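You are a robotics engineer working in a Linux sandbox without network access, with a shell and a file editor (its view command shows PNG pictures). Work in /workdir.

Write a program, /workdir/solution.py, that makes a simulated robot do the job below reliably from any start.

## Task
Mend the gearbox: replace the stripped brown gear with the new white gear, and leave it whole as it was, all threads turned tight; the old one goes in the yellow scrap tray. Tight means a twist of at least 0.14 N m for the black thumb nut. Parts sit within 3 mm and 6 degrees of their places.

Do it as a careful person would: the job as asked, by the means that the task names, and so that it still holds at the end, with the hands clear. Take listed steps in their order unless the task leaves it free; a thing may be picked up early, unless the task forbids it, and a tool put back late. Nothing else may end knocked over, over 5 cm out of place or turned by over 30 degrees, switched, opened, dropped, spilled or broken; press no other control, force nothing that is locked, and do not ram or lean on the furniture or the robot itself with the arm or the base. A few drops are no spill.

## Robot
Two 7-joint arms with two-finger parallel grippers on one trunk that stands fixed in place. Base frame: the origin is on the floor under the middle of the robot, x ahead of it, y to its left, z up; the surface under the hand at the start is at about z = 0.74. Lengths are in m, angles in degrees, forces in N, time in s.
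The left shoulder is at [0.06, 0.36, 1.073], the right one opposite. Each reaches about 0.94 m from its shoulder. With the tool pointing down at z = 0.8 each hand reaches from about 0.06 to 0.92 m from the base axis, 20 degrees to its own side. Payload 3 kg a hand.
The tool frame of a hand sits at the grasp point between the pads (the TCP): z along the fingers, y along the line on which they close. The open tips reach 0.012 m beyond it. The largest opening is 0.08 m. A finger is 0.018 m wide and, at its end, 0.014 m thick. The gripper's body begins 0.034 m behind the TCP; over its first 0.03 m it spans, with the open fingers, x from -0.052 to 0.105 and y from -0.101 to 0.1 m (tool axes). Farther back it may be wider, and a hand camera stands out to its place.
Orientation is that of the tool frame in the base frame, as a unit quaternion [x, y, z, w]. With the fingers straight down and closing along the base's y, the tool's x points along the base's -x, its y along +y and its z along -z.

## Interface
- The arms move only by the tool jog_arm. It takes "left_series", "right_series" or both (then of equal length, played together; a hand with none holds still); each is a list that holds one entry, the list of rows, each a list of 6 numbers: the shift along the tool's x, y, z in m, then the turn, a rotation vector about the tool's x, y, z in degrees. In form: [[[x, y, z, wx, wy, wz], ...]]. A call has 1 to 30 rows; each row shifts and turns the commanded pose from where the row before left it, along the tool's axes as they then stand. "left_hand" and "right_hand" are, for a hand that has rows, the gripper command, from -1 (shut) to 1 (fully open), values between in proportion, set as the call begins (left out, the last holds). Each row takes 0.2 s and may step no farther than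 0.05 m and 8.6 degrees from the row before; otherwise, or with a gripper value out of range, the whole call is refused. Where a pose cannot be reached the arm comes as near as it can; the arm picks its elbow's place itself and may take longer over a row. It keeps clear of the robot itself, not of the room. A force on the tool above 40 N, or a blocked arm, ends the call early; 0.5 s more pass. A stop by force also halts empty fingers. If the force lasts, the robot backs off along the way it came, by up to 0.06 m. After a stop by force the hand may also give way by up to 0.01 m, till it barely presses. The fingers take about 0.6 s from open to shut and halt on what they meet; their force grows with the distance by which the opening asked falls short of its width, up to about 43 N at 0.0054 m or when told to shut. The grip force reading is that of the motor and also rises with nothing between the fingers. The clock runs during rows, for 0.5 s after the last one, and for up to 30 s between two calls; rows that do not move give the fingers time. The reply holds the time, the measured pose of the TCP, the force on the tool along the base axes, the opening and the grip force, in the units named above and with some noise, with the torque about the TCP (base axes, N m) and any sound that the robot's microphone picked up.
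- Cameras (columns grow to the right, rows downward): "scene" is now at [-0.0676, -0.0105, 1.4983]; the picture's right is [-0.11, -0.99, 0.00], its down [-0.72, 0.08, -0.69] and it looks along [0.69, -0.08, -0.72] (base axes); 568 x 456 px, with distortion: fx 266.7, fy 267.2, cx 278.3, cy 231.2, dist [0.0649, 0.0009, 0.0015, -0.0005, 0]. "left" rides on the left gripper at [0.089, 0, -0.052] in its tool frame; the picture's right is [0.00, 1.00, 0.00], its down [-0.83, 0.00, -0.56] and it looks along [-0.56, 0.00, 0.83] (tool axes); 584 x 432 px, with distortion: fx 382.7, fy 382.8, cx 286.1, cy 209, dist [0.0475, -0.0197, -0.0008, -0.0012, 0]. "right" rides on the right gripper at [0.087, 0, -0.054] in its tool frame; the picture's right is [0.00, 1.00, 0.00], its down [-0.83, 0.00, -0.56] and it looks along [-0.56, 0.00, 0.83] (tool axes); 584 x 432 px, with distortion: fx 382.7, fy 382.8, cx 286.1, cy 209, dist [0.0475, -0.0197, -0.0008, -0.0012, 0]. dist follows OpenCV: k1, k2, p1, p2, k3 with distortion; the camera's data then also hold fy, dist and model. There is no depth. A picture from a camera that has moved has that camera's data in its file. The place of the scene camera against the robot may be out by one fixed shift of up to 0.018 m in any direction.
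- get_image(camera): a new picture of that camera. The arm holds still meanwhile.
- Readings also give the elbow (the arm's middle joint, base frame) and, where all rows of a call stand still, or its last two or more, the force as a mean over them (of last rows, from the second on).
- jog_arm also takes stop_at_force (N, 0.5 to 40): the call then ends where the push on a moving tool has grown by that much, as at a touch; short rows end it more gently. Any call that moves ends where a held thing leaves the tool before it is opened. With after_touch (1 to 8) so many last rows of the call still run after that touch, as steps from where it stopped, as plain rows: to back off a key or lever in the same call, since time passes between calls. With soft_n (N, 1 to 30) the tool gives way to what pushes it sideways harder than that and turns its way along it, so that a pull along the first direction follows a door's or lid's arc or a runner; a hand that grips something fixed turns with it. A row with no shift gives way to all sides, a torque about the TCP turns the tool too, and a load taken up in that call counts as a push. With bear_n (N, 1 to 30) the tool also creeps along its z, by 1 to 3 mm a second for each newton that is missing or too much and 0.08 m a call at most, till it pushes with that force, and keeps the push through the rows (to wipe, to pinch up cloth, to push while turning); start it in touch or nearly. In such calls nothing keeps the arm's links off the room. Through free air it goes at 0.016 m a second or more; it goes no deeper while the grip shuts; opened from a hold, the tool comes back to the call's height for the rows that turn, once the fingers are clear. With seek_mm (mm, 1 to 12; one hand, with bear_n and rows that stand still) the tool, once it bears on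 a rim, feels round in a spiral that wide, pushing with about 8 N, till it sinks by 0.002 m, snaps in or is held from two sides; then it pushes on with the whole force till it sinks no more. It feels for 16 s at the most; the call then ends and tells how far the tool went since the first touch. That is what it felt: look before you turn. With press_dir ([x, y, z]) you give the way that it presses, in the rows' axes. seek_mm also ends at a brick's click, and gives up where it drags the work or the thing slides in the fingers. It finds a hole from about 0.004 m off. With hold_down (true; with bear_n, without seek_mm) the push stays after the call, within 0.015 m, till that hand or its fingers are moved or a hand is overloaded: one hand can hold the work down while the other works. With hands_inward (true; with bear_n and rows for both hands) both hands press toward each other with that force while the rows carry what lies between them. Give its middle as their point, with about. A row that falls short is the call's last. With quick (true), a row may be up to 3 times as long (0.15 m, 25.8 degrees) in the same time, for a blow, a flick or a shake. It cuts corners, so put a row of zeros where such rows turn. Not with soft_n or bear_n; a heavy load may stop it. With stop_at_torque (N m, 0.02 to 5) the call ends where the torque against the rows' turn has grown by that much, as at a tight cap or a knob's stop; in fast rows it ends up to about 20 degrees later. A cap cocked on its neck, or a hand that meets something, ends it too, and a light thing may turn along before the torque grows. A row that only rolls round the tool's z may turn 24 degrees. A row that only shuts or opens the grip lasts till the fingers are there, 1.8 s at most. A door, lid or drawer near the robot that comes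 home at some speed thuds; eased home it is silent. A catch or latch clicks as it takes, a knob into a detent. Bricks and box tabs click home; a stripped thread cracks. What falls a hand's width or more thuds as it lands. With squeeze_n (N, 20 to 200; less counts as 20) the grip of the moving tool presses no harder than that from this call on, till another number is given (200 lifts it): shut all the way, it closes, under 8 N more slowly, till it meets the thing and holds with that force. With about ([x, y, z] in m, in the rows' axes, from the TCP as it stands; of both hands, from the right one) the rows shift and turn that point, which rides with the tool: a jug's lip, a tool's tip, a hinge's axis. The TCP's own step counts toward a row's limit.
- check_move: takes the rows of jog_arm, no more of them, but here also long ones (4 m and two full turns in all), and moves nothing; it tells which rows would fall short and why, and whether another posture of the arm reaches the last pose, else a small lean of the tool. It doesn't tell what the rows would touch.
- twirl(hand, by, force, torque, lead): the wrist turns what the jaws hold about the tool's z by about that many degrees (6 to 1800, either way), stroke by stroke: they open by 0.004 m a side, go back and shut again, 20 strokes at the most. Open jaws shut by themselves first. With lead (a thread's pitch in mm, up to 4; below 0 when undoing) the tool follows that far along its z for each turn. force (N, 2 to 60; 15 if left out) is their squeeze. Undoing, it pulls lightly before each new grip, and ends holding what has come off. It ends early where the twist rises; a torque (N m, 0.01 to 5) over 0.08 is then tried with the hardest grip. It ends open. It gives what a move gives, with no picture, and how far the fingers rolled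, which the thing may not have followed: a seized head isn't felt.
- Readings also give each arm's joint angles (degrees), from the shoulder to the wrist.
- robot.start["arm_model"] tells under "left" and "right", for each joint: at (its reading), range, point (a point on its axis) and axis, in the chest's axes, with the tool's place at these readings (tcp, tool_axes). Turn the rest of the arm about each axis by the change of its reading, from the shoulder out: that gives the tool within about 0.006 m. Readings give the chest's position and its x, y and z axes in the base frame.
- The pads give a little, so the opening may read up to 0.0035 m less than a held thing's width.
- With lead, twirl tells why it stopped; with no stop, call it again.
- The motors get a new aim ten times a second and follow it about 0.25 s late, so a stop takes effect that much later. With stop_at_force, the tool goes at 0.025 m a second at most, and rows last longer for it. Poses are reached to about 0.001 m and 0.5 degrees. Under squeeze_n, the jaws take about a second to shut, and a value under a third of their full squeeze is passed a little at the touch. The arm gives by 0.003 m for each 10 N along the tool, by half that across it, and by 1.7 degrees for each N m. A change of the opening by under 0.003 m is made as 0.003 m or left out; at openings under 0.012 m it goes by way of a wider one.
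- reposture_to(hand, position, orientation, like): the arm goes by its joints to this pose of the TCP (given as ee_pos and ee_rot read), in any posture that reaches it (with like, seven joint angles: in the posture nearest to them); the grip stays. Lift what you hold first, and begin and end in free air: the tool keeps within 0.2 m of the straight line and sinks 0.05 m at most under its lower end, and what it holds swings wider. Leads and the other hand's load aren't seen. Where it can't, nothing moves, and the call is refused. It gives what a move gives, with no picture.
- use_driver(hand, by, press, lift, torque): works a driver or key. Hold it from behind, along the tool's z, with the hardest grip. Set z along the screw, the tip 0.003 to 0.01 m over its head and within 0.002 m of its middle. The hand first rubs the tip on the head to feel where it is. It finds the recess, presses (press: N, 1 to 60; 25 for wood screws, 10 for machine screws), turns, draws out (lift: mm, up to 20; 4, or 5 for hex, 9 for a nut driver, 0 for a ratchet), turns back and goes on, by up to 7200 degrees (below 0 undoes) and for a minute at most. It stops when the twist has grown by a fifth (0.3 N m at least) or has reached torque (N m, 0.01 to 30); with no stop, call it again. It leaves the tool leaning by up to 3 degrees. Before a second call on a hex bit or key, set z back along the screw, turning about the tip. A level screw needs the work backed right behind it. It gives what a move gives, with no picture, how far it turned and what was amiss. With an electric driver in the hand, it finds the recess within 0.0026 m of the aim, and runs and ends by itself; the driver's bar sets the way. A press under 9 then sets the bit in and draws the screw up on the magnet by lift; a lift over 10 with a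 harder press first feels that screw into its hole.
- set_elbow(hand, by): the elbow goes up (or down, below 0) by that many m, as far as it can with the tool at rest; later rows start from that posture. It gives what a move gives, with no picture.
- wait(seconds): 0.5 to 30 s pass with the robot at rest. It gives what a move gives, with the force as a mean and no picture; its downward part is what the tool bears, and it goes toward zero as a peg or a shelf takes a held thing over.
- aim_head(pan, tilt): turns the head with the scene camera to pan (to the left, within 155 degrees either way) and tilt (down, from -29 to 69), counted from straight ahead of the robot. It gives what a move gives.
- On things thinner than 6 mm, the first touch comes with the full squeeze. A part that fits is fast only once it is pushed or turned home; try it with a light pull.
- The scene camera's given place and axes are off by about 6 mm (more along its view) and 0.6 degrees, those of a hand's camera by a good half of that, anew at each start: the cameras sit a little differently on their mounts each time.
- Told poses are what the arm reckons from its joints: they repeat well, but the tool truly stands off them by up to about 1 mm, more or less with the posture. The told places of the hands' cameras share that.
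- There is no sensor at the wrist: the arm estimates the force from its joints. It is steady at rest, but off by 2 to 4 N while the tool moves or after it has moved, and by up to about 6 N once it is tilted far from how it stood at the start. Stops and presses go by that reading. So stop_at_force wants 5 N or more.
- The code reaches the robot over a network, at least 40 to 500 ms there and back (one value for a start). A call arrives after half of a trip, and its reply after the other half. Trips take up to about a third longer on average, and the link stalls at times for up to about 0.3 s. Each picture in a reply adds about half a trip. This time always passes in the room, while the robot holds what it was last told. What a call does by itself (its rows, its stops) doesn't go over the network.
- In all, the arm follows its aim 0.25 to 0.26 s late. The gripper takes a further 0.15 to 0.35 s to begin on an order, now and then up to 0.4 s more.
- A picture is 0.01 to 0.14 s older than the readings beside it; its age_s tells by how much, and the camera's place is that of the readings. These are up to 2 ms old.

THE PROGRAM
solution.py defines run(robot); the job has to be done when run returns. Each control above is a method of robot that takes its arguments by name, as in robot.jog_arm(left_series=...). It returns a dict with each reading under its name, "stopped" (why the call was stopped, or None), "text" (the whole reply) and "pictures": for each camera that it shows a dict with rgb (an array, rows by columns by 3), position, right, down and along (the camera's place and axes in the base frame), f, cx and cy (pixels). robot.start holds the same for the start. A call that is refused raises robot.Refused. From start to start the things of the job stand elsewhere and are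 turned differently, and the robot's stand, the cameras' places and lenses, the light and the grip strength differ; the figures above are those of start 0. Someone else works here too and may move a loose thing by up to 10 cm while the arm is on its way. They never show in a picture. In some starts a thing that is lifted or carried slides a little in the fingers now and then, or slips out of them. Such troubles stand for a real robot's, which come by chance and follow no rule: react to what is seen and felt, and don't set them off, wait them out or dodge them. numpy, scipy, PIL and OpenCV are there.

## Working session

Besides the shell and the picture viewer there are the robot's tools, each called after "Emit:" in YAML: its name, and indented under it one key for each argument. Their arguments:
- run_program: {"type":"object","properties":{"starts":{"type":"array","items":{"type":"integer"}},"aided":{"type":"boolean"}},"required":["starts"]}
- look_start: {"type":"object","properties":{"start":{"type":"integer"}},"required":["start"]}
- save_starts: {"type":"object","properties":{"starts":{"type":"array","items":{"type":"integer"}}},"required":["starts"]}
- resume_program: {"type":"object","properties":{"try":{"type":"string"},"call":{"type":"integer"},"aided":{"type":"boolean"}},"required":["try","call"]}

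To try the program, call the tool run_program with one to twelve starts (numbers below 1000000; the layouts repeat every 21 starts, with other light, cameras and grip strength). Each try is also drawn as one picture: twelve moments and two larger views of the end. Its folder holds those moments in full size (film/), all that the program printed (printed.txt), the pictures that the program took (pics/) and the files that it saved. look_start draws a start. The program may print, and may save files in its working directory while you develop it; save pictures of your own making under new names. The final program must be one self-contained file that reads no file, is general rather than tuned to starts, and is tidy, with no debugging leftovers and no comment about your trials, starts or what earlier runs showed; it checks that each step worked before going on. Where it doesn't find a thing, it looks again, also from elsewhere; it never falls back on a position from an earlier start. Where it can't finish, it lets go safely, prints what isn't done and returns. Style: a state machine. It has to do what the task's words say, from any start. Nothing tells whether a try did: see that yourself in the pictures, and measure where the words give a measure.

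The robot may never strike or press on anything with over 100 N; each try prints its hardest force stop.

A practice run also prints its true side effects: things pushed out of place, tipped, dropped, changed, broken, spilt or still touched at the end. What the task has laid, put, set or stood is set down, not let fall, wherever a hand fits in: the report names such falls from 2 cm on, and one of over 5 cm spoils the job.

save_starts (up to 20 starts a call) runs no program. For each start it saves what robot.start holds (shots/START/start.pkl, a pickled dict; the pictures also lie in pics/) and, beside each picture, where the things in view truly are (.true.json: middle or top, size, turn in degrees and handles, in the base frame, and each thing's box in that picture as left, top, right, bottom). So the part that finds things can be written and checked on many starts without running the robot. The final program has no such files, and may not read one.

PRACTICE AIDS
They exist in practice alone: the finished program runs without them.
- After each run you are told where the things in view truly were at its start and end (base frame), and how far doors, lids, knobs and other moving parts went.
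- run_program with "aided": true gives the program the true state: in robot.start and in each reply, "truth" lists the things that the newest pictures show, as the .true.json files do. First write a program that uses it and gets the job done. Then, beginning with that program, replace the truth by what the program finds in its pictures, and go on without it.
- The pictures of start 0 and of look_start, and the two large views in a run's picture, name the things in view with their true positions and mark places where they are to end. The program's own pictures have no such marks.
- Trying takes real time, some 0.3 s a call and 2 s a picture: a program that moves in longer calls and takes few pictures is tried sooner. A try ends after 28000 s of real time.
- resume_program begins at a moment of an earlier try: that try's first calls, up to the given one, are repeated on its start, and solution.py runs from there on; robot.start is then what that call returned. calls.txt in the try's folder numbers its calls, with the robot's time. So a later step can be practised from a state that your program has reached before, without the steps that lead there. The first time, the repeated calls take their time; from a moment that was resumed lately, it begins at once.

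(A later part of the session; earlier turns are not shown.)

```bash
cd /workdir && cat src/2_vision.py
```

```text
# ---------------------------------------------------------------------------- pictures

CELL = 2 * MM
GRID_X, GRID_Y = np.arange(0.35, 1.05, CELL), np.arange(-0.65, 0.65, CELL)
GRID = np.stack(np.meshgrid(GRID_X, GRID_Y, indexing="ij"), axis=-1)

# Ranges of lightness, redness and blueness: natural logarithms, counted from the table's wood.
COLOURS = {"wood": ((-0.9, 9), (-0.07, 0.15), (-0.2, 0.08)),
           "white": ((-0.55, 9), (-0.2, -0.07), (0.08, 0.3)),
           "black": ((-9, -0.5), (-0.22, 0.0), (0.03, 0.4)),
           "green": ((-9, 9), (-9, -0.25), (-0.3, 0.25)),
           "brown": ((-1.4, 9), (-0.05, 0.15), (-0.43, -0.15)),
           "yellow": ((-9, 9), (-0.05, 0.3), (-9, -0.38)),
           "red": ((-9, 9), (0.3, 9), (-0.1, 9))}


def cells(points):
    """The rows and columns of the table's grid under these points."""
    index = np.round((points[..., :2] - GRID[0, 0]) / CELL).astype(int)
    return np.clip(index[..., 0], 0, len(GRID_X) - 1), np.clip(index[..., 1], 0, len(GRID_Y) - 1)


def sample(image, pixels, outside=0.0):
    return cv2.remap(image, pixels.astype(np.float32), None, cv2.INTER_LINEAR, borderValue=outside)


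def crossing(by_column, by_row, level, nx, ny):
    """The colour gradient across an edge with the normal nx, ny, and how clear an edge that makes."""
    across = np.linalg.norm(by_column * nx + by_row * ny, axis=-1)
    along = np.linalg.norm(by_column * ny - by_row * nx, axis=-1)
    return across, np.maximum(across - 0.7 * along, 0) / level


def told_pose(picture):
    """Where the camera that took a picture is said to be."""
    pose = shift(*picture["position"])
    axes = np.array([picture["right"], picture["down"], picture["along"]]).T
    pose[:3, :3] = Rotation.from_matrix(axes).as_matrix()
    return pose


class View:
    """A picture from a hand's camera, with the pose and the opening of that hand."""

    def __init__(self, picture, hand):
        self.rgb = picture["rgb"].astype(np.float32)
        self.focal = np.array([picture["f"], picture.get("fy", picture["f"])])
        self.centre = np.array([picture["cx"], picture["cy"]])
        self.distortion = np.array(picture.get("dist", np.zeros(5)))
        self.hand, self.told, self.opening = hand, told_pose(picture), hand.opening
        self.tool = self.told @ inverse(hand.camera_place)
        self.fingers = finger_solids(hand.opening)

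    @property
    def camera(self):
        return self.told @ self.hand.mount

    @property
    def eye(self):
        return self.camera[:3, 3]

    def pixels(self, points, camera=None):
        seen = apply(inverse(self.camera if camera is None else camera), points)
        depth = np.maximum(seen[..., 2], 0.01)
        x, y = seen[..., 0] / depth, seen[..., 1] / depth
        k1, k2, p1, p2, k3 = self.distortion
        r2 = np.minimum(x * x + y * y, 2.5)
        radial = 1 + r2 * (k1 + r2 * (k2 + r2 * k3))
        bent = [x * radial + 2 * p1 * x * y + p2 * (r2 + 2 * x * x),
                y * radial + 2 * p2 * x * y + p1 * (r2 + 2 * y * y)]
        return np.stack(bent, axis=-1) * self.focal + self.centre

    def shows(self, points, scene):
        """Which of the points lie in the picture, hidden neither by the fingers nor by the scene."""
        pixels = self.pixels(points)
        shown = ((pixels > 4) & (pixels < np.array(self.rgb.shape[1::-1]) - 5)).all(axis=1)
        blockers = [(self.tool, self.fingers)] + [(pose, SHAPES[name].solids) for name, pose in scene.items()]
        for pose, solids in blockers:
            local, eye = apply(inverse(pose), points), apply(inverse(pose), self.eye)
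            for solid in solids:
                shown &= ~solid.hides(local, eye)
        return shown

    def uncovered(self, scene):
        """A mask of the pixels that show neither the fingers nor a thing of the scene."""
        mask = np.ones(self.rgb.shape[:2], np.uint8)
        blockers = [(self.tool, self.fingers)] + [(pose, SHAPES[name].bodies) for name, pose in scene.items()]
        for pose, solids in blockers:
            for solid in solids:
                corners = np.clip(self.pixels(apply(pose, solid.corners)), -5000, 5000)
                cv2.fillConvexPoly(mask, cv2.convexHull(corners.astype(np.int32)), 0)
        return cv2.erode(mask, np.ones((7, 7), np.uint8)).astype(np.float32)

    def from_above(self, image, z):
        """An image laid out on the table's grid, as if all that it shows were at height z."""
        return sample(image, self.pixels(np.dstack([GRID, np.full(GRID.shape[:2], z)])))

    @cached_property
    def slopes(self):
        """The colour gradients along columns and along rows, and the brightness about each pixel."""
        smooth = cv2.GaussianBlur(self.rgb, (0, 0), 0.8)
        level = cv2.GaussianBlur(smooth.mean(axis=2), (0, 0), 1.5) + 15
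        return cv2.Scharr(smooth, -1, 1, 0) / 32, cv2.Scharr(smooth, -1, 0, 1) / 32, level

    @cached_property
    def edge_map(self):
        """For each pixel and each of eight normals: from 0 to 1, how clear an edge lies there."""
        angles = np.arange(8) * np.pi / 8
        clearness = np.dstack([crossing(*self.slopes, np.cos(a), np.sin(a))[1] for a in angles.astype(np.float32)])
        return clearness / (clearness + 0.03)

    def nearest_edges(self, pixels, normals, reach):
        """How far along each normal the best edge within reach lies, and how much it counts."""
        steps = np.arange(-reach - 0.5, reach + 0.6, 0.5)
        probes = (pixels[:, None] + normals[:, None] * steps[:, None]).astype(np.float32)
        slopes = [cv2.remap(slope, probes, None, cv2.INTER_CUBIC, borderMode=cv2.BORDER_REPLICATE) for slope in self.slopes]
        across, clearness = crossing(*slopes, normals[:, None, :1], normals[:, None, 1:])
        peaks = (across[:, 1:-1] >= across[:, :-2]) & (across[:, 1:-1] > across[:, 2:])
        scores = peaks * np.sqrt(clearness[:, 1:-1]) * np.exp(-(steps[1:-1] / reach) ** 2)
        rows, best = np.arange(len(pixels)), scores.argmax(axis=1) + 1
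        before, top, after = (across[rows, best + k] for k in (-1, 0, 1))
        offsets = steps[best] + 0.25 * np.clip((before - after) / np.minimum(before - 2 * top + after, -1e-6), -1, 1)
        return offsets, np.clip((clearness[rows, best] - 0.012) / 0.05, 0, 1) * (scores.max(axis=1) > 0)

    @cached_property
    def tones(self):
        """Lightness, redness and blueness of each pixel, on a log scale, against the table's wood."""
        logs = np.log(cv2.GaussianBlur(self.rgb, (0, 0), 0.8) + 10)
        tones = np.dstack([logs[..., 1], logs[..., 0] - logs[..., 1], logs[..., 2] - logs[..., 1]])
        light, red, blue = tones[::2, ::2].reshape(-1, 3).T
        woody = (red > 0.04) & (red < 0.4) & (blue < -0.08) & (blue > -0.55) & (light > 4.2)
        wood = np.median(np.c_[light, red, blue][woody], axis=0) if woody.any() else np.array([5.3, 0.17, -0.25])
        return cv2.split(tones - wood.astype(np.float32))

    def colour(self, name):
        """For each pixel, from 0 to 1, how well it matches a colour."""
        match = np.ones(self.rgb.shape[:2], np.float32)
        for tone, (low, high), softness in zip(self.tones, COLOURS[name], (0.12, 0.025, 0.025)):
            match *= np.clip(0.5 + np.minimum(tone - low, high - tone) / (2 * softness), 0, 1)
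        return match


# ---------------------------------------------------------------------------- finding by colours

def spot(view, name, others, z=TABLE, count=3):
    """Where the view shows the colours of a thing that stands at height z: poses with scores, best first."""
    shape, uncovered = SHAPES[name], view.uncovered(others)
    border = int(0.1 / CELL)
    layers = [np.pad(view.from_above((2 * view.colour(colour) - 1) * uncovered, z + points[0, 2]), border)
              for colour, _, points in shape.patches]
    total = sum(abs(weight) for _, weight, _ in shape.patches)

    def scores(angle, row, column, height, width):
        result = np.zeros((height, width), np.float32)
        for layer, (_, weight, points) in zip(layers, shape.patches):
            corners = np.round(apply(turn(z=angle), points)[:, :2] / CELL).astype(int) + [border + row, border + column]
            result += weight / total / len(points) * sum(layer[i:i + height, j:j + width] for i, j in corners)
        return result

    angles = [0.0] if shape.is_round else np.arange(0, shape.period, 10.0)
    maps = np.array([scores(angle, 0, 0, *GRID.shape[:2]) for angle in angles])
    best, found = cv2.GaussianBlur(maps.max(axis=0), (0, 0), 1.5), []
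    for _ in range(count):
        row, column = np.unravel_index(best.argmax(), best.shape)
        near = [0.0] if shape.is_round else angles[maps[:, row, column].argmax()] + np.arange(-14, 15, 2)
        fits = np.array([scores(angle, row, column, 1, 1)[0, 0] for angle in near])
        angle = np.mean(np.compress(fits >= fits.max() - 0.03, near))
        found.append((shift(*GRID[row, column], z) @ turn(z=angle), float(fits.max())))
        cv2.circle(best, (int(column), int(row)), int(0.025 / CELL), -1.0, -1)
    return sorted(found, key=lambda item: -item[1])


def has_colour(view, scene, name):
    """Whether a thing of the scene shows its main colour where it should."""
    colour, _, points = SHAPES[name].patches[0]
    points = apply(scene[name], points)
    points = points[view.shows(points, {key: pose for key, pose in scene.items() if key != name})]
    return len(points) > 0 and sample(view.colour(colour), view.pixels(points)[None]).mean() > 0.45


# ---------------------------------------------------------------------------- measuring by outlines

def least_squares(misses, weights, spread, tolerance, guess=None):
    """The values that best remove the misses, outliers aside, and are likely within that spread of zero."""
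    spread = np.maximum(spread, 1e-4)
    values = guess = np.zeros(len(spread)) if guess is None else guess
    start = misses(guess)
    slopes = np.array([(misses(guess + 0.01 * unit) - start) / 0.01 for unit in np.eye(len(spread))]).T
    start = start - slopes @ guess
    for _ in range(6):
        trusted = slopes.T * weights / (1 + ((start + slopes @ values) / tolerance) ** 2)
        values = np.linalg.solve(trusted @ slopes + np.diag(1 / spread ** 2), -trusted @ start)
    return values


class Outline:
    """Edge points and their directions, in a frame with that pose, to be laid over a view."""

    def __init__(self, view, pose, rows):
        self.view, self.pose, self.points, self.directions = view, pose, rows[:, :3], rows[:, 3:]
        self.normals = self.targets = self.weights = None
        self.quality = 0.0

    @classmethod
    def of(cls, view, scene, names):
        """What shows of some things that move as one, in the frame of the first; None if too little."""
        pose, rows = scene[names[0]], []
        for name in names:
            local = SHAPES[name].outline(apply(inverse(scene[name]), view.eye))
            relative = inverse(pose) @ scene[name]
            rows.append(np.c_[apply(relative, local[:, :3]), local[:, 3:] @ relative[:3, :3].T])
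        rows = np.vstack(rows)
        rows = rows[view.shows(apply(pose, rows[:, :3]), scene)]
        return cls(view, pose, rows) if len(rows) >= 25 else None

    def project(self, pose):
        pixels = self.view.pixels(apply(pose, self.points))
        along = self.view.pixels(apply(pose, self.points + 1e-5 * self.directions)) - pixels
        return pixels, along[:, ::-1] * [-1, 1] / np.linalg.norm(along, axis=1, keepdims=True)

    def search(self, moves, turns):
        """The pose that lies best on edges, of those that one of the moves and one of the turns give."""
        best, best_score = self.pose, 0.0
        some = slice(None, None, 1 + len(self.points) // 400)
        for turned in (self.pose @ turn(z=angle) for angle in turns):
            normals = self.project(turned)[1][some]
            bins = np.round(np.arctan2(normals[:, 1], normals[:, 0]) * 8 / np.pi).astype(int) % 8
            pixels = self.view.pixels(apply(turned, self.points[some]) + moves[:, None]).round().astype(int)
            pixels = np.clip(pixels, 0, np.array(self.view.rgb.shape[1::-1]) - 1)
            scores = self.view.edge_map[pixels[..., 1], pixels[..., 0], bins].mean(axis=1)
            if scores.max() > best_score:
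                best, best_score = shift(*moves[scores.argmax()]) @ turned, scores.max()
        return best

    def match(self, reach):
        """Pair each point with the edge beside it."""
        pixels, self.normals = self.project(self.pose)
        offsets, self.weights = self.view.nearest_edges(pixels, self.normals, reach)
        self.targets = pixels + self.normals * offsets[:, None]
        self.quality = np.mean((self.weights > 0.1) & (np.abs(offsets) < 0.8))

    def misses(self, pose, camera=None):
        return ((self.view.pixels(apply(pose, self.points), camera) - self.targets) * self.normals).sum(axis=1)


def moved(scene, names, pose):
    """The scene with the first of these things at a new pose and the others carried along."""
    change = pose @ inverse(scene[names[0]])
    return {name: change @ old if name in names else old for name, old in scene.items()}


def lattice(*spans):
    """All the moves that some spans give; a span is a direction, a reach and a step, in mm."""
    axes = [np.arange(-round(reach / step), round(reach / step) + 1)[:, None] * step * MM * np.asarray(direction)
            / np.linalg.norm(direction) for direction, reach, step in spans]
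    return np.array([sum(parts) for parts in product(*axes)])


def level_moves(reach, step):
    return ((1, 0, 0), reach, step), ((0, 1, 0), reach, step)


def measure(view, scene, names, spread, moves, turns=None):
    """Search for the things' outline among the moves and turns, then fit it; None if too little shows."""
    outline = Outline.of(view, scene, names)
    if outline is None:
        return None
    if turns is None:
        shape = SHAPES[names[0]]
        turns = np.unique(np.arange(-3, 3) * shape.period / 6) if shape.is_round else np.arange(-3, 3.1, 1)
    found, step = outline.search(moves, turns), np.zeros(6)
    for reach in (3.0, 2.0, 2.0, 1.5):
        outline = Outline.of(view, moved(scene, names, found @ nudge(step)), names)
        if outline is None:
            return None
        outline.match(reach)
        step = least_squares(lambda guess: outline.misses(found @ nudge(guess)),
                             outline.weights, spread, max(0.4, reach / 4), step)
    outline.pose = found @ nudge(step)
    outline.match(1.5)
    return outline


def calibrate(hand, outlines, gearbox):
    """Work out how the hand's camera sits on its mount; return where the gearbox stands for this hand.

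    The outlines are those of the gearbox from several attitudes. Once they have given a first
    answer, the fingertips in the same views sharpen it.
    """
    gearbox = upright(gearbox, TABLE)
    spread = np.r_[[4, 4, 4, 0.4, 0.4, 0.4], [20, 20, 3, 0.1, 0.1, 5], ([0.3] * 3 + [0.08] * 3) * len(outlines)]
    values, fingertips = np.zeros(len(spread)), []

    def misses(guess):
        mount, box = nudge(guess[:6]), gearbox @ nudge(guess[6:12])
        return np.concatenate(
            [seen.misses(box @ nudge(play), seen.view.told @ mount) for seen, play in zip(outlines, guess[12:].reshape(-1, 6))]
            + [tips.misses(tips.pose, tips.view.told @ mount) for tips in fingertips])

    for tolerance, reach in ((20.0, None), (1.0, None), (2.0, 7.0), (0.5, 3.0), (0.4, 1.5)):
        if reach:
            fingertips = [Outline(seen.view, seen.view.tool, finger_lines(seen.view.opening)) for seen in outlines]
            for tips in fingertips:
                tips.match(reach)
        weights = np.concatenate([outline.weights for outline in outlines + fingertips])
        values = least_squares(misses, weights, spread, tolerance, values)
        hand.mount = nudge(values[:6])
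    return gearbox @ nudge(values[6:12])
```

```bash
cd /workdir && cat src/4_bench.py
```

```text
# ---------------------------------------------------------------------------- what is known of the table

# How a part is taken: its width at the grip, the opening to come with, and the place between the
# fingertips in its own frame. pin is the height over the table at which its foot meets its shaft
# or stud, home the height at which it comes to rest there.
Part = namedtuple("Part", "width opening tips pin home")
PARTS = {"nut": Part(20.4 * MM, 32 * MM, shift(z=3 * MM), 54 * MM, 49 * MM),
         "cover": Part(14.2 * MM, 30 * MM, shift(y=15.3 * MM, z=8 * MM), 54 * MM, 38 * MM),
         "green gear": Part(13.3 * MM, 24 * MM, shift(z=16.2 * MM), 43 * MM, 14 * MM),
         "brown gear": Part(12.3 * MM, 24 * MM, shift(z=11 * MM), 43 * MM, 14 * MM),
         "white gear": Part(12.3 * MM, 24 * MM, shift(z=11 * MM), 43 * MM, 14 * MM)}

TRAY_FLOOR = 4 * MM
LEANS = (0, 6, 12, 18)
GRIPPER_BODY = Solid(prism(rectangle(-52, 105, -101, 101, -34), -90))
BODY_POINTS = mesh(np.linspace(-52, 105, 9), np.linspace(-101, 101, 11), -34) * MM
UNFIT = 100.0           # a cost at which a pose must not be used


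def grip_on(name, angle, lean):
    """The tool's pose on a part, in the part's frame; a lean about the jaws' line lengthens the reach."""
    tips = raised(PARTS[name].tips, 9 * MM * abs(np.sin(np.radians(lean))))
    return tips @ turn(z=angle) @ DOWN @ turn(y=-lean) @ shift(z=-FINGER_LENGTH)


@lru_cache
def hand_bodies(opening):
    """The open fingers and the gripper's body as solids, and points all over their lower parts."""
    profile = [(0, 12), (14.5, 12), (14.5, 4), (15, -4), (22, -12), (0, -12), (0, -34), (32, -34)]
    fingers = [Solid([[x, side * (opening / 2 / MM + y), z] for x in (-9, 0, 9) for y, z in part])
               for side in (-1, 1) for part in (profile[:4] + [(0, -4), (7, 12)], profile[3:])]
    return fingers + [GRIPPER_BODY], np.vstack([finger.corners for finger in fingers] + [BODY_POINTS])


class Bench:
    """Where the things stand, which of them are fitted in the gearbox, and where the table is bare."""

    def __init__(self):
        self.scene, self.fitted = {}, ["brown gear", "green gear", "cover", "nut"]
        self.bare = np.zeros(GRID.shape[:2], bool)
        self.clutter = np.zeros(GRID.shape[:2], bool)

    def seat(self, name):
        return self.scene["gearbox"] @ SEATS[name]

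    def without(self, *names):
        return {name: pose for name, pose in self.scene.items() if name not in names}

    def place_gearbox(self, pose):
        if "gearbox" in self.scene:
            self.scene = moved(self.scene, ["gearbox"] + self.fitted, pose)
        else:
            self.scene.update({"gearbox": pose}, **{name: pose @ SEATS[name] for name in self.fitted})

    def place(self, name, pose, held=False):
        """Note where a loose thing is, and from that whether it is fitted."""
        self.scene[name] = pose
        self.fitted = [other for other in self.fitted if other != name]
        if name in PARTS and not held:
            off = inverse(self.seat(name)) @ pose
            level = -3 * MM < off[2, 3] < PARTS[name].home - SEATS[name][2, 3] + 2.5 * MM
            straight = tilt(off) < 5 and (SHAPES[name].is_round or abs(heading(off)) < 5)
            if level and straight and np.linalg.norm(off[:2, 3]) < 2.5 * MM:
                self.fitted.append(name)

    def gearbox_parts(self):
        """The things whose outlines tell where the gearbox is."""
        return ["gearbox"] + [name for name in ("cover", "nut") if name in self.fitted]

    def on_gearbox(self, name):
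        relative = inverse(self.scene["gearbox"]) @ self.scene[name]
        corners = apply(relative, SHAPES[name].corners)
        points = np.vstack([corners, corners.mean(axis=0)]) * [1, 1, 0]
        return SHAPES["gearbox"].solids[0].distance(points) < 5 * MM

    def in_tray(self, name):
        x, y, z = (inverse(self.scene["tray"]) @ self.scene[name])[:3, 3]
        return abs(x) < 35 * MM and abs(y) < 25 * MM and z < 10 * MM

    # ------------------------------------------------------------------------ seeing

    def see_gearbox(self, view):
        """Measure the gearbox anew, about the place at which this hand has first found it."""
        scene = moved(self.scene, ["gearbox"] + self.fitted, view.hand.gearbox)
        outline = measure(view, scene, ["gearbox"], [1.5, 1.5, 0.7, 0.1, 0.1, 0.3], lattice(*level_moves(3, 0.5)), [0])
        seen = outline is not None and len(outline.points) > 80 and outline.quality > 0.5
        self.place_gearbox(outline.pose if seen else view.hand.gearbox)
        return seen

    def best_fit(self, view, name, guesses, spread, moves, turns=None):
        """The outline of a thing that lies best on the view's edges near one of the guesses, if any does."""
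        outlines = [measure(view, {**self.scene, name: guess}, [name], spread, moves, turns) for guess in guesses]
        least = 0.42 if name == "brown gear" else 0.48      # a stripped gear lacks some of its teeth
        outlines = [outline for outline in outlines if outline and outline.quality > least]
        if name != view.hand.load:
            outlines = [outline for outline in outlines if has_colour(view, {**self.scene, name: outline.pose}, name)]
        return max(outlines, key=lambda outline: outline.quality, default=None)

    def guesses(self, view, name, least=0.4):
        """The places at which a view shows the colours of a thing with that score at least."""
        return [pose for pose, score in spot(view, name, self.without(name, "tray")) if score > least]

    def see(self, view, name):
        """Measure a thing where it was last or wherever its colours show; return whether it is there."""
        spread, outline = [3, 3, 0.7, 0.4, 0.4, 5], None
        if name == "nut" and name in self.fitted:
            outline = self.best_fit(view, name, [raised(self.seat(name), 3 * MM)], [0.5, 0.5, 3, 0.4, 0.4, 5],
                                    lattice(*level_moves(0.5, 0.5), ((0, 0, 1), 4.5, 0.5)))
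        elif name in self.scene:
            outline = self.best_fit(view, name, [self.scene[name]], spread, lattice(*level_moves(5, 0.5)))
        if outline is None:
            turns = None if SHAPES[name].is_round else np.arange(-10, 10.1, 1)
            outline = self.best_fit(view, name, self.guesses(view, name), spread, lattice(*level_moves(8, 0.8)), turns)
        if outline:
            self.place(name, outline.pose)
        return outline is not None

    def see_load(self, view):
        """Measure how the part sits in the fingers, where it may have slid; return whether it shows there."""
        hand, (across, aside, along) = view.hand, view.tool[:3, :3].T
        outline = self.best_fit(view, hand.load, [view.tool @ hand.hold], [1.5, 1.5, 0.6, 0.4, 0.4, 3],
                                lattice((across, 2, 0.5), (aside, 2, 0.5)))
        centred = shift(y=-(hand.hold @ PARTS[hand.load].tips)[1, 3]) @ hand.hold
        slid = self.best_fit(view, hand.load, [view.tool @ turn(y=pitch) @ centred for pitch in range(-15, 16, 5)],
                             [2, 2, 2, 2, 2, 3], lattice((across, 8, 0.5), (along, 8, 0.5)))
        if slid:
            rolls = [view.tool @ turn(x=roll) @ inverse(view.tool) @ slid.pose for roll in (0, -2.5, 2.5, -5, 5, -8, 8)]
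            slid = self.best_fit(view, hand.load, rolls, [2, 2, 2, 3, 3, 3], lattice((across, 2, 0.5), (aside, 1, 0.5), (along, 2, 0.5)))
        if slid and (outline is None or slid.quality > outline.quality + 0.1):
            outline = slid
        if outline:
            hand.hold = inverse(view.tool) @ outline.pose
        self.place(hand.load, view.tool @ hand.hold, held=True)
        return outline is not None

    def map_table(self, view):
        """Note where the view shows bare wood, and where things that are not known."""
        seen = view.from_above(view.uncovered(self.scene), TABLE) > 0.99
        seen &= np.linalg.norm(GRID - view.eye[:2], axis=-1) < 2 * (view.eye[2] - TABLE)
        wood = cv2.blur(view.from_above(view.colour("wood"), TABLE), (3, 3)) > 0.4
        self.bare[seen], self.clutter[seen] = wood[seen], ~wood[seen]
        self.clutter &= cv2.erode(self.vacant(view.hand.load), np.ones((9, 9), np.uint8)) > 0

    # ------------------------------------------------------------------------ planning

    def vacant(self, ignored):
        """A mask of the cells over which no known thing stands."""
        mask = np.ones(GRID.shape[:2], np.uint8)
        for name, pose in self.without(ignored).items():
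            rows, columns = cells(apply(pose, SHAPES[name].corners))
            cv2.fillConvexPoly(mask, cv2.convexHull(np.c_[columns, rows].astype(np.int32)), 0)
        return mask

    def room(self, name, pose, moves):
        """For each of some level moves of a part from that pose, its distance to other things or the edge."""
        distances = cv2.distanceTransform(self.vacant(name) & self.bare, cv2.DIST_L2, 5) * CELL
        corners = SHAPES[name].corners[::3 if SHAPES[name].is_round else 1]
        footprint = apply(pose, np.vstack([corners * share for share in np.linspace(0, 1, 5)]))
        return distances[cells(np.asarray(moves)[:, None] + footprint[:, :2])].min(axis=1)

    def clearance(self, tool, opening, ignored):
        """The smallest gap between an open hand at that pose and the table or the known things on it."""
        solids, points = hand_bodies(opening)
        gap = apply(tool, points)[:, 2].min() - TABLE + 4 * MM
        for name, pose in self.without(*ignored).items():
            if apart(pose, tool) < 0.26:
                relative = inverse(pose) @ tool
                theirs, ours = apply(inverse(relative), SHAPES[name].corners), apply(relative, points)
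                gap = min([gap] + [solid.distance(theirs) for solid in solids]
                          + [body.distance(ours) for body in SHAPES[name].bodies])
        return gap

    def cost(self, hand, tool, name, ignored=()):
        """How awkward it is for the hand to take or leave a part with its tool at that pose."""
        reach, aside = hand.reach_left(tool), abs(wrap(heading(tool) - hand.bearing(tool)))
        if reach < -0.002 or aside > WRIST_TURN:
            return 2 * UNFIT
        gap = self.clearance(tool, PARTS[name].opening, (name, *ignored))
        points = apply(tool, hand_bodies(PARTS[name].opening)[1])
        crowding = np.mean(self.clutter[cells(points)] * np.clip((TABLE + 0.065 - points[:, 2]) / 0.015, 0, 2))
        return (UNFIT * (gap < 1.5 * MM) + 0.6 * max(0.0, 7 - gap / MM) + 0.2 * max(0.0, 25 - reach / MM)
                + 20 * crowding + 0.01 * aside + 0.2 * (180 - tilt(tool)))

    def best_pose(self, hand, name, target, hold, ignored=()):
        """The cheapest way to leave a part, held like that, at the target: the cost and the part's pose.

        A round part may be turned about its axis by whole teeth.
        """
        shape = SHAPES[name]
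        if not shape.is_round:
            return self.cost(hand, target @ inverse(hold), name, ignored), target
        spins = np.unique(np.round(np.arange(-180, 180, 15.0) / shape.period)) * shape.period
        habit = 0.03 if name == "green gear" else 0.002
        poses = [target @ turn(z=spin) for spin in spins]
        costs = [self.cost(hand, pose @ inverse(hold), name, ignored) + habit * abs(spin) for pose, spin in zip(poses, spins)]
        return min(costs), poses[int(np.argmin(costs))]

    def best_grip(self, hand, name, target=None, ignored=(), leans=LEANS):
        """The cheapest grip on a part where it stands, with regard to its target: the cost and the grip."""
        source, is_round = self.scene[name], SHAPES[name].is_round
        angles = hand.bearing(source) - heading(source) + np.arange(-100, 101, 10) if is_round else (0, 180)
        best = np.inf, None
        for lean in leans:
            grips = [grip_on(name, angle, lean) for angle in angles]
            costs = np.array([self.cost(hand, source @ grip, name, ignored) for grip in grips])
            for index in np.argsort(costs)[:4]:
                if costs[index] < min(best[0], 2 * UNFIT):
                    later = 0.0 if target is None else self.best_pose(hand, name, target, inverse(grips[index]), ignored)[0]
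                    best = min(best, (costs[index] + later, grips[index]), key=lambda item: item[0])
        return best

    def free_spot(self, hand, also=None):
        """A bare place for what the hand holds, which the hand named by also can reach too; or None."""
        name, carried = hand.load, upright(hand.pose @ hand.hold, TABLE)
        if not SHAPES[name].is_round:
            carried = upright(self.seat(name), TABLE)
        places = GRID[::5, ::5][self.bare[::5, ::5]]
        room = self.room(name, carried, places - carried[:2, 3])
        costs = (np.linalg.norm(places - self.scene["gearbox"][:2, 3], axis=1) * 10
                 + 100 * np.maximum(0.04 - room, 0) + UNFIT * (room < 0.018))
        for user in (hand, also or hand):
            span = np.linalg.norm(places - user.shoulder[:2], axis=1)
            costs += 60 * np.maximum(span - 0.73, 0) + UNFIT * (span > 0.79)
        best = UNFIT, None
        for index in np.argsort(costs)[:60:2]:
            if costs[index] < best[0]:
                cost, pose = self.best_pose(hand, name, shift(*places[index] - carried[:2, 3]) @ carried, hand.hold)
                best = min(best, (costs[index] + cost, pose), key=lambda item: item[0])
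        return best[1]
```

```bash
cd /workdir && cat src/5_job.py
```

```text
# ---------------------------------------------------------------------------- the moves of the job

FARTHEST = 0.9          # what lies farther from a shoulder is no part of the job
CARRY = 70 * MM         # how high fingertips and loads stay over the table on their way
NUT_PITCH = 1.0         # mm
NUT_TORQUE = 0.3        # N m; the twist to ask for, well over that which counts as tight
NUT_TIGHT = 0.2         # N m; the least twist to put up with if the fingers slip before that
SEATED = 1.8 * MM       # a nut that looks to be this near to the cover bears on it
STATIONS = [shift(x, y, 1.02) @ turn(z=yaw) @ DOWN @ turn(y=lean) for x, lean, yaw, ys in (
    (0.55, 0, 0, (0.12, -0.12, 0.4, -0.4)), (0.68, 20, 0, (0.15, -0.15)), (0.6, 0, 50, (-0.2,)), (0.6, 0, -50, (0.2,)))
    for y in ys]


def hover(tool):
    """The pose over a grip from which the camera sees the part."""
    return raised(tool, max(45 * MM, TABLE + CARRY + FINGER_LENGTH - tool[2, 3]))


def at_height(pose, height):
    return raised(pose, TABLE + height - pose[2, 3])


def twist_reached(stop):
    """The twist at which a twirl has ended, by its own account; 0 if it has met none."""
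    slipped = re.search(r"at about ([\d.]+) N m", stop)
    return float(slipped.group(1)) if slipped else NUT_TORQUE * ("torque asked for" in stop)


class Worker:
    """Looks for things, takes them and puts them down, with one hand at a time."""

    def __init__(self, robot):
        self.bench = Bench()
        self.hands = [Hand(robot, side) for side in ("left", "right")]
        self.hand = self.hands[0]
        self.first_views = [View(robot.start["pictures"][hand.side], hand) for hand in self.hands]

    def engage(self, hand):
        """Make way for a hand."""
        for other in self.hands:
            if other is not hand and apart(other.pose, other.rest) > 0.02:
                other.travel(other.rest)
        self.hand = hand
        return hand

    def nearest_hand(self, pose):
        return min(self.hands, key=lambda hand: hand.span(pose) - 0.05 * (hand is self.hand))

    # ------------------------------------------------------------------------ looking

    def look(self, *names):
        """Take a picture and bring the bench up to date; return whether all the named things show."""
        view, load = self.hand.look(), self.hand.load
        shown = {load: load and self.bench.see_load(view), "gearbox": self.bench.see_gearbox(view)}
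        shown.update({name: self.bench.see(view, name) for name in names if name not in shown})
        self.bench.map_table(view)
        return all(shown[name] for name in names)

    def look_at(self, name, pose):
        """Go to where a thing may be and look for it from near."""
        hand = self.engage(self.nearest_hand(pose))
        distance = 0.14 if name in ("tray", "cover") else 0.11
        tool = shift(*pose[:2, 3], TABLE + distance) @ turn(z=hand.bearing(pose)) @ DOWN
        hand.travel(hand.within_reach(tool), 0.08)
        return self.look(name)

    def overviews(self, near=None):
        """Wide views: first those of the start, or one from over a given place, then from all stations."""
        if near is None:
            yield from self.first_views
            stations = STATIONS
        else:
            over = shift(near[0, 3] - 0.04, near[1, 3], 0.98) @ DOWN
            stations = [over] + sorted(STATIONS, key=lambda station: apart(station, over))
        for station in stations:
            hand = self.engage(self.nearest_hand(station))
            hand.travel(hand.within_reach(station), 0.08)
            yield hand.look()

    def find(self, name):
        """Search the table for a loose thing."""
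        last, tried = self.bench.scene.get(name), []
        if last is not None and self.look_at(name, last):
            return
        for least in (0.7, 0.4):
            for view in self.overviews(last):
                for guess in self.bench.guesses(view, name, least):
                    in_range = self.nearest_hand(guess).span(guess) < FARTHEST
                    if in_range and sum(apart(guess, other) < 0.03 for other in tried) < 2:
                        tried.append(guess)
                        if self.look_at(name, guess):
                            return
        raise Setback(f"the {name} is nowhere to be seen")

    def find_gearbox(self):
        for view in self.overviews():
            for guess in self.bench.guesses(view, "gearbox"):
                trial = Bench()
                trial.place_gearbox(guess)
                outline = measure(view, trial.scene, trial.gearbox_parts(), [9, 9, 6, 1, 1, 5],
                                  lattice(*level_moves(14, 1.4)), np.arange(-12, 12.1, 1.5))
                if outline and len(outline.points) > 250 and outline.quality > 0.5:
                    self.bench.place_gearbox(upright(outline.pose, TABLE))
                    return
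        raise Setback("the gearbox is nowhere to be seen")

    def calibrate(self, hand):
        """Look at the gearbox from three sides to learn how the hand's camera sits."""
        self.engage(hand)
        hand.mount, outlines = np.eye(4), []
        for yaw, lean in ((0, 22), (-60, 0), (60, 0)):
            box = self.bench.scene["gearbox"]
            middle = shift(*apply(box, [0, 7 * MM, 35 * MM]))
            hand.travel(hand.within_reach(middle @ turn(z=hand.bearing(box) + yaw) @ DOWN @ turn(y=-lean) @ shift(z=-0.09)), 0.08)
            view = hand.look()
            outline = measure(view, self.bench.scene, self.bench.gearbox_parts(), [5, 5, 5, 1, 1, 2],
                              lattice(*level_moves(15, 1), (box[:3, 3] - view.eye, 9, 3)), [0] if outlines else [-1.5, 0, 1.5])
            if outline is None or outline.quality < 0.55:
                raise Setback(f"the {hand.side} camera does not show the gearbox clearly")
            if not outlines:
                self.bench.place_gearbox(upright(outline.pose, TABLE))
            outlines.append(outline)
        hand.gearbox = calibrate(hand, outlines, outlines[0].pose)
        for outline in outlines:
            if not self.bench.see_gearbox(outline.view):
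                raise Setback(f"the views of the {hand.side} camera do not agree")
            self.bench.map_table(outline.view)

    # ------------------------------------------------------------------------ taking

    def choose(self, name, target=None, leans=LEANS):
        """The cost, the hand and the grip of the best way to take a part for a target."""
        options = []
        for hand in self.hands:
            cost, grip = self.bench.best_grip(hand, name, target, ("tray",) if name == "brown gear" else (), leans)
            options.append((cost + (hand is not self.hand), hand, grip))
        return min(options, key=lambda option: option[0])

    def reach_for(self, name, target=None, leans=LEANS):
        """Look at a part from just above and bring the open fingers round it; False if no hand can."""
        for _ in range(4):
            cost, hand, grip = self.choose(name, target, leans)
            if cost >= UNFIT:
                return False
            planned = self.bench.scene[name] @ grip
            self.engage(hand).travel(hover(planned), PARTS[name].opening)
            if not self.look(name):
                self.find(name)
                continue
            part = self.bench.scene[name]
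            spin = wrap(heading(planned) - heading(part @ grip))
            tool = part @ turn(z=spin if SHAPES[name].is_round else 0) @ grip
            if apart(tool, planned) < 5 * MM and abs(wrap(heading(tool) - heading(planned))) < 5:
                hand.feel((raised(tool, 22 * MM), GUARDED), (tool, GUARDED))
                if distance(hand.pose, tool) > 1.5 * MM:
                    hand.feel((tool, CREEP))
                if distance(hand.pose, tool) > 2.5 * MM:
                    raise Setback(f"the fingers do not get round the {name}")
                return True
        raise Setback(f"the {name} does not stay where it is seen")

    def note_load(self, name):
        self.hand.load, self.hand.hold = name, inverse(self.hand.pose) @ self.bench.scene[name]
        self.bench.place(name, self.bench.scene[name], held=True)

    def lift(self):
        """Raise the load straight up; let go of it if it is caught."""
        hand = self.hand
        for _ in range(2):
            if hand.feel((at_height(hand.pose @ hand.hold, CARRY) @ inverse(hand.hold), GUARDED), force=12):
                return
        if (hand.pose @ hand.hold)[2, 3] < TABLE + CARRY - 10 * MM:
            raise Setback(f"the {self.release()} is caught")

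    def take(self, name, target=None, leans=LEANS):
        """Take a part in a grip that suits the target; if no hand has one, move the part nearer first."""
        if self.hand.load == name:
            return
        if not self.reach_for(name, target, leans):
            if target is None:
                raise Setback(f"no hand can take the {name}")
            self.take(name)
            self.park(min(self.hands, key=lambda hand: hand.span(target)))
            if not self.reach_for(name, target, leans):
                raise Setback(f"no hand can bring the {name} to its place")
        self.hand.set_fingers(0.0)
        if abs(self.hand.opening - PARTS[name].width) > 1.5 * MM:
            self.hand.set_fingers(PARTS[name].opening)
            raise Setback(f"the fingers have not closed on the {name}")
        self.note_load(name)
        self.lift()

    # ------------------------------------------------------------------------ putting down

    def carry(self, target, height=CARRY):
        self.hand.travel(at_height(target, height) @ inverse(self.hand.hold))

    def lower(self, target, slow_from, tolerance):
        """Lower the load on to the target till it rests; return whether it got there."""
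        hand = self.hand
        tool = target @ inverse(hand.hold)
        above, before = hand.pose[2, 3] - tool[2, 3], np.inf
        while above < before - 1.5 * MM:
            legs = [(raised(tool, slow_from), GUARDED)] if above > slow_from else []
            hand.feel(*legs, (raised(tool, -4 * MM), CREEP), force=7)
            above, before = hand.pose[2, 3] - tool[2, 3], above
            if above < tolerance:
                return True
        return False

    def release(self):
        """Open the fingers and go up; return the name of what they held."""
        hand = self.hand
        name, hand.load = hand.load, None
        self.bench.place(name, hand.pose @ hand.hold)
        hand.set_fingers(PARTS[name].opening)
        hand.travel(hover(hand.pose))
        return name

    def release_and_check(self):
        name = self.release()
        if not self.look(name):
            self.find(name)

    def park(self, receiver=None):
        """Stand the load on a bare part of the table, within reach of the receiver too."""
        hand = self.hand
        for _ in range(4):
            target = self.bench.free_spot(hand, receiver)
            if target is None:
                raise Setback(f"there is no free place for the {hand.load}")
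            self.carry(target)
            self.look()
            if self.bench.room(hand.load, target, [(0, 0)])[0] > 10 * MM:
                if self.lower(target, 8 * MM, 4 * MM):
                    self.release_and_check()
                    return
                self.lift()
        raise Setback(f"the {hand.load} cannot be stood on the table")

    def put_in_tray(self):
        hand = self.hand
        for _ in range(4):
            tray = self.bench.scene["tray"]
            cost, target = self.bench.best_pose(hand, hand.load, upright(tray, TABLE + TRAY_FLOOR), hand.hold, ("tray",))
            if cost >= UNFIT:
                raise Setback("the tray is out of reach")
            self.carry(target)
            if not self.look("tray"):
                raise Setback("the tray is not where it was")
            if apart(tray, self.bench.scene["tray"]) < 6 * MM:
                if self.lower(target, 8 * MM, 4 * MM):
                    self.release_and_check()
                    return
                self.lift()
        raise Setback(f"the {hand.load} cannot be laid in the tray")

    def put_on_pin(self):
        """Line the load up over its shaft or stud and lower it till it rests."""
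        hand, name, part = self.hand, self.hand.load, PARTS[self.hand.load]
        cost, target = self.bench.best_pose(hand, name, self.bench.seat(name), hand.hold)
        if cost >= UNFIT:
            raise Setback(f"the {name} cannot be fitted from this grip")
        place = inverse(self.bench.scene["gearbox"]) @ target
        self.carry(target)
        self.look()
        for _ in range(4):
            self.carry(self.bench.scene["gearbox"] @ place, part.pin + 5 * MM)
            if not self.look(name):
                raise Setback(f"the {name} cannot be lined up by sight")
            target = raised(self.bench.scene["gearbox"] @ place, part.home - SEATS[name][2, 3])
            if self.lower(target, part.pin - part.home + 2 * MM, 2 * MM):
                return
            hand.feel((at_height(hand.pose @ hand.hold, part.pin + 10 * MM) @ inverse(hand.hold), GUARDED), force=12)
        raise Setback(f"the {name} does not go home")

    def recover(self):
        """Get the hand empty and up, and find again what it has lost."""
        hand = self.hand
        if hand.has_lost_load():
            name, hand.load = hand.load, None
            fallen = hand.pose @ hand.hold
            over_seat = apart(fallen, self.bench.seat(name)) < 3 * MM
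            self.bench.place(name, at_height(fallen, PARTS[name].home) if over_seat else upright(fallen, TABLE))
            hand.travel(hover(hand.pose))
            self.find(name)
        elif hand.load:
            self.lift()
            self.park()
        elif hand.pose[2, 3] < TABLE + CARRY:
            hand.travel(hover(hand.pose))


# ---------------------------------------------------------------------------- the state machine

class State(Enum):
    SURVEY = "find the gearbox, the white gear and the tray"
    UNDO_NUT = "undo the thumb nut"
    PARK_NUT = "lay the thumb nut aside"
    PARK_COVER = "take the cover off"
    PARK_GREEN = "take the green gear out"
    SCRAP_BROWN = "put the brown gear in the tray"
    FIT_WHITE = "fit the white gear"
    FIT_GREEN = "fit the green gear"
    FIT_COVER = "put the cover on"
    FIT_NUT = "start the thumb nut on its stud"
    TIGHTEN = "tighten the thumb nut"
    INSPECT = "check the finished work"
    DONE = "done"


ATTEMPTS = 6        # how often a state may be entered


class Job(Worker):
    """Each state has a method of its name, which does that step and returns the next state."""

    def survey(self):
        if any(hand.gearbox is None for hand in self.hands):
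            self.bench = Bench()
            self.find_gearbox()
            box = self.bench.scene["gearbox"]
            for hand in sorted(self.hands, key=lambda hand: -hand.span(box)):
                self.calibrate(hand)
            for view in self.first_views:
                self.bench.map_table(view)
        self.find("white gear")
        self.find("tray")
        return State.UNDO_NUT

    def twirl_nut(self, **options):
        """Set the fingers round the nut on its stud and turn it for a while; return why that stopped."""
        if not self.reach_for("nut", leans=(0,)):
            raise Setback("no hand can turn the nut")
        if "nut" not in self.bench.fitted:
            raise Setback("the nut is not on its stud")
        return self.hand.twirl(**options)

    def unscrew(self):
        for _ in range(6):
            if "nut" not in self.bench.fitted:
                return
            if "come off" in self.twirl_nut(by=-1800, lead=-NUT_PITCH, force=30):
                self.bench.scene["nut"] = self.hand.pose @ inverse(grip_on("nut", 0, 0))
                self.note_load("nut")
                self.lift()
        raise Setback("the nut does not come off")

    def undo_nut(self):
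        self.unscrew()
        return State.PARK_NUT

    def clear_away(self, name):
        if self.hand.load == name or self.bench.on_gearbox(name):
            self.take(name)
            self.park()

    def park_nut(self):
        if "nut" in self.bench.fitted:
            return State.UNDO_NUT
        self.clear_away("nut")
        return State.PARK_COVER

    def park_cover(self):
        self.clear_away("cover")
        return State.PARK_GREEN

    def park_green(self):
        self.clear_away("green gear")
        return State.SCRAP_BROWN

    def scrap_brown(self):
        self.find("tray")
        if not self.bench.in_tray("brown gear"):
            self.take("brown gear", upright(self.bench.scene["tray"], TABLE + TRAY_FLOOR))
            self.put_in_tray()
        return State.FIT_WHITE if self.bench.in_tray("brown gear") else State.SCRAP_BROWN

    def fit(self, name):
        if name not in self.bench.fitted:
            self.take(name, self.bench.seat(name))
            self.put_on_pin()
            self.release_and_check()
        if name not in self.bench.fitted:
            raise Setback(f"the {name} does not sit in its place")

    def fit_white(self):
        self.fit("white gear")
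        return State.FIT_GREEN

    def fit_green(self):
        self.fit("green gear")
        return State.FIT_COVER

    def fit_cover(self):
        self.fit("cover")
        return State.FIT_NUT

    def fit_nut(self):
        if "nut" not in self.bench.fitted:
            self.take("nut", self.bench.seat("nut"), leans=(0,))
            self.put_on_pin()
            self.hand.load = None
            self.bench.place("nut", self.hand.pose @ self.hand.hold)
            self.hand.twirl(by=720, lead=NUT_PITCH, force=25, torque=NUT_TORQUE)
        return State.TIGHTEN

    def tighten(self):
        gap = np.inf
        for _ in range(6):
            if "nut" not in self.bench.fitted:
                return State.FIT_NUT
            twist = twist_reached(self.twirl_nut(by=1800, lead=NUT_PITCH, force=25, torque=NUT_TORQUE))
            self.hand.travel(hover(self.hand.pose))
            if not self.look("nut"):
                raise Setback("the nut does not show on its stud")
            before, gap = gap, self.bench.scene["nut"][2, 3] - self.bench.seat("nut")[2, 3]
            if twist >= NUT_TIGHT and gap < SEATED:
                return State.INSPECT
            if twist >= NUT_TIGHT or before - gap < 1 * MM and gap >= SEATED:
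                self.unscrew()      # it has jammed or has missed its thread, and is started afresh
            elif before < SEATED:
                self.twirl_nut(by=-120, lead=-NUT_PITCH, force=40)      # only a rising twist can be felt
        raise Setback("the nut does not come tight on the cover")

    def inspect(self):
        self.find("tray")
        if not (self.look("brown gear") and self.bench.in_tray("brown gear")):
            self.find("brown gear")
        return State.DONE if self.bench.in_tray("brown gear") else State.SCRAP_BROWN

    def withdraw(self):
        """Set down what is still held, right where it is if need be, and take both hands away."""
        hand = self.hand
        if hand.load and not hand.has_lost_load():
            self.lower(upright(hand.pose @ hand.hold, TABLE), 8 * MM, 2.5 * MM)
            self.release()
        hand.load = None
        self.engage(hand).travel(hand.rest)


def run(robot):
    job, state, entered, upset = Job(robot), State.SURVEY, Counter(), False
    while state is not State.DONE and entered[state] < ATTEMPTS:
        entered[state] += 1
        try:
            if upset:
                job.recover()
            state, upset = getattr(job, state.name.lower())(), False
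        except (Setback, robot.Refused) as setback:
            print(f"While trying to {state.value}: {setback}.")
            upset = True
    for ending in [job.recover] * upset + [job.withdraw]:
        try:
            ending()
        except (Setback, robot.Refused) as setback:
            print(f"While clearing up: {setback}.")
    undone = [step.value for step in list(State)[list(State).index(state):-1]]
    print("Not done: " + "; ".join(undone) + "." if undone else "The gearbox is mended.")
```

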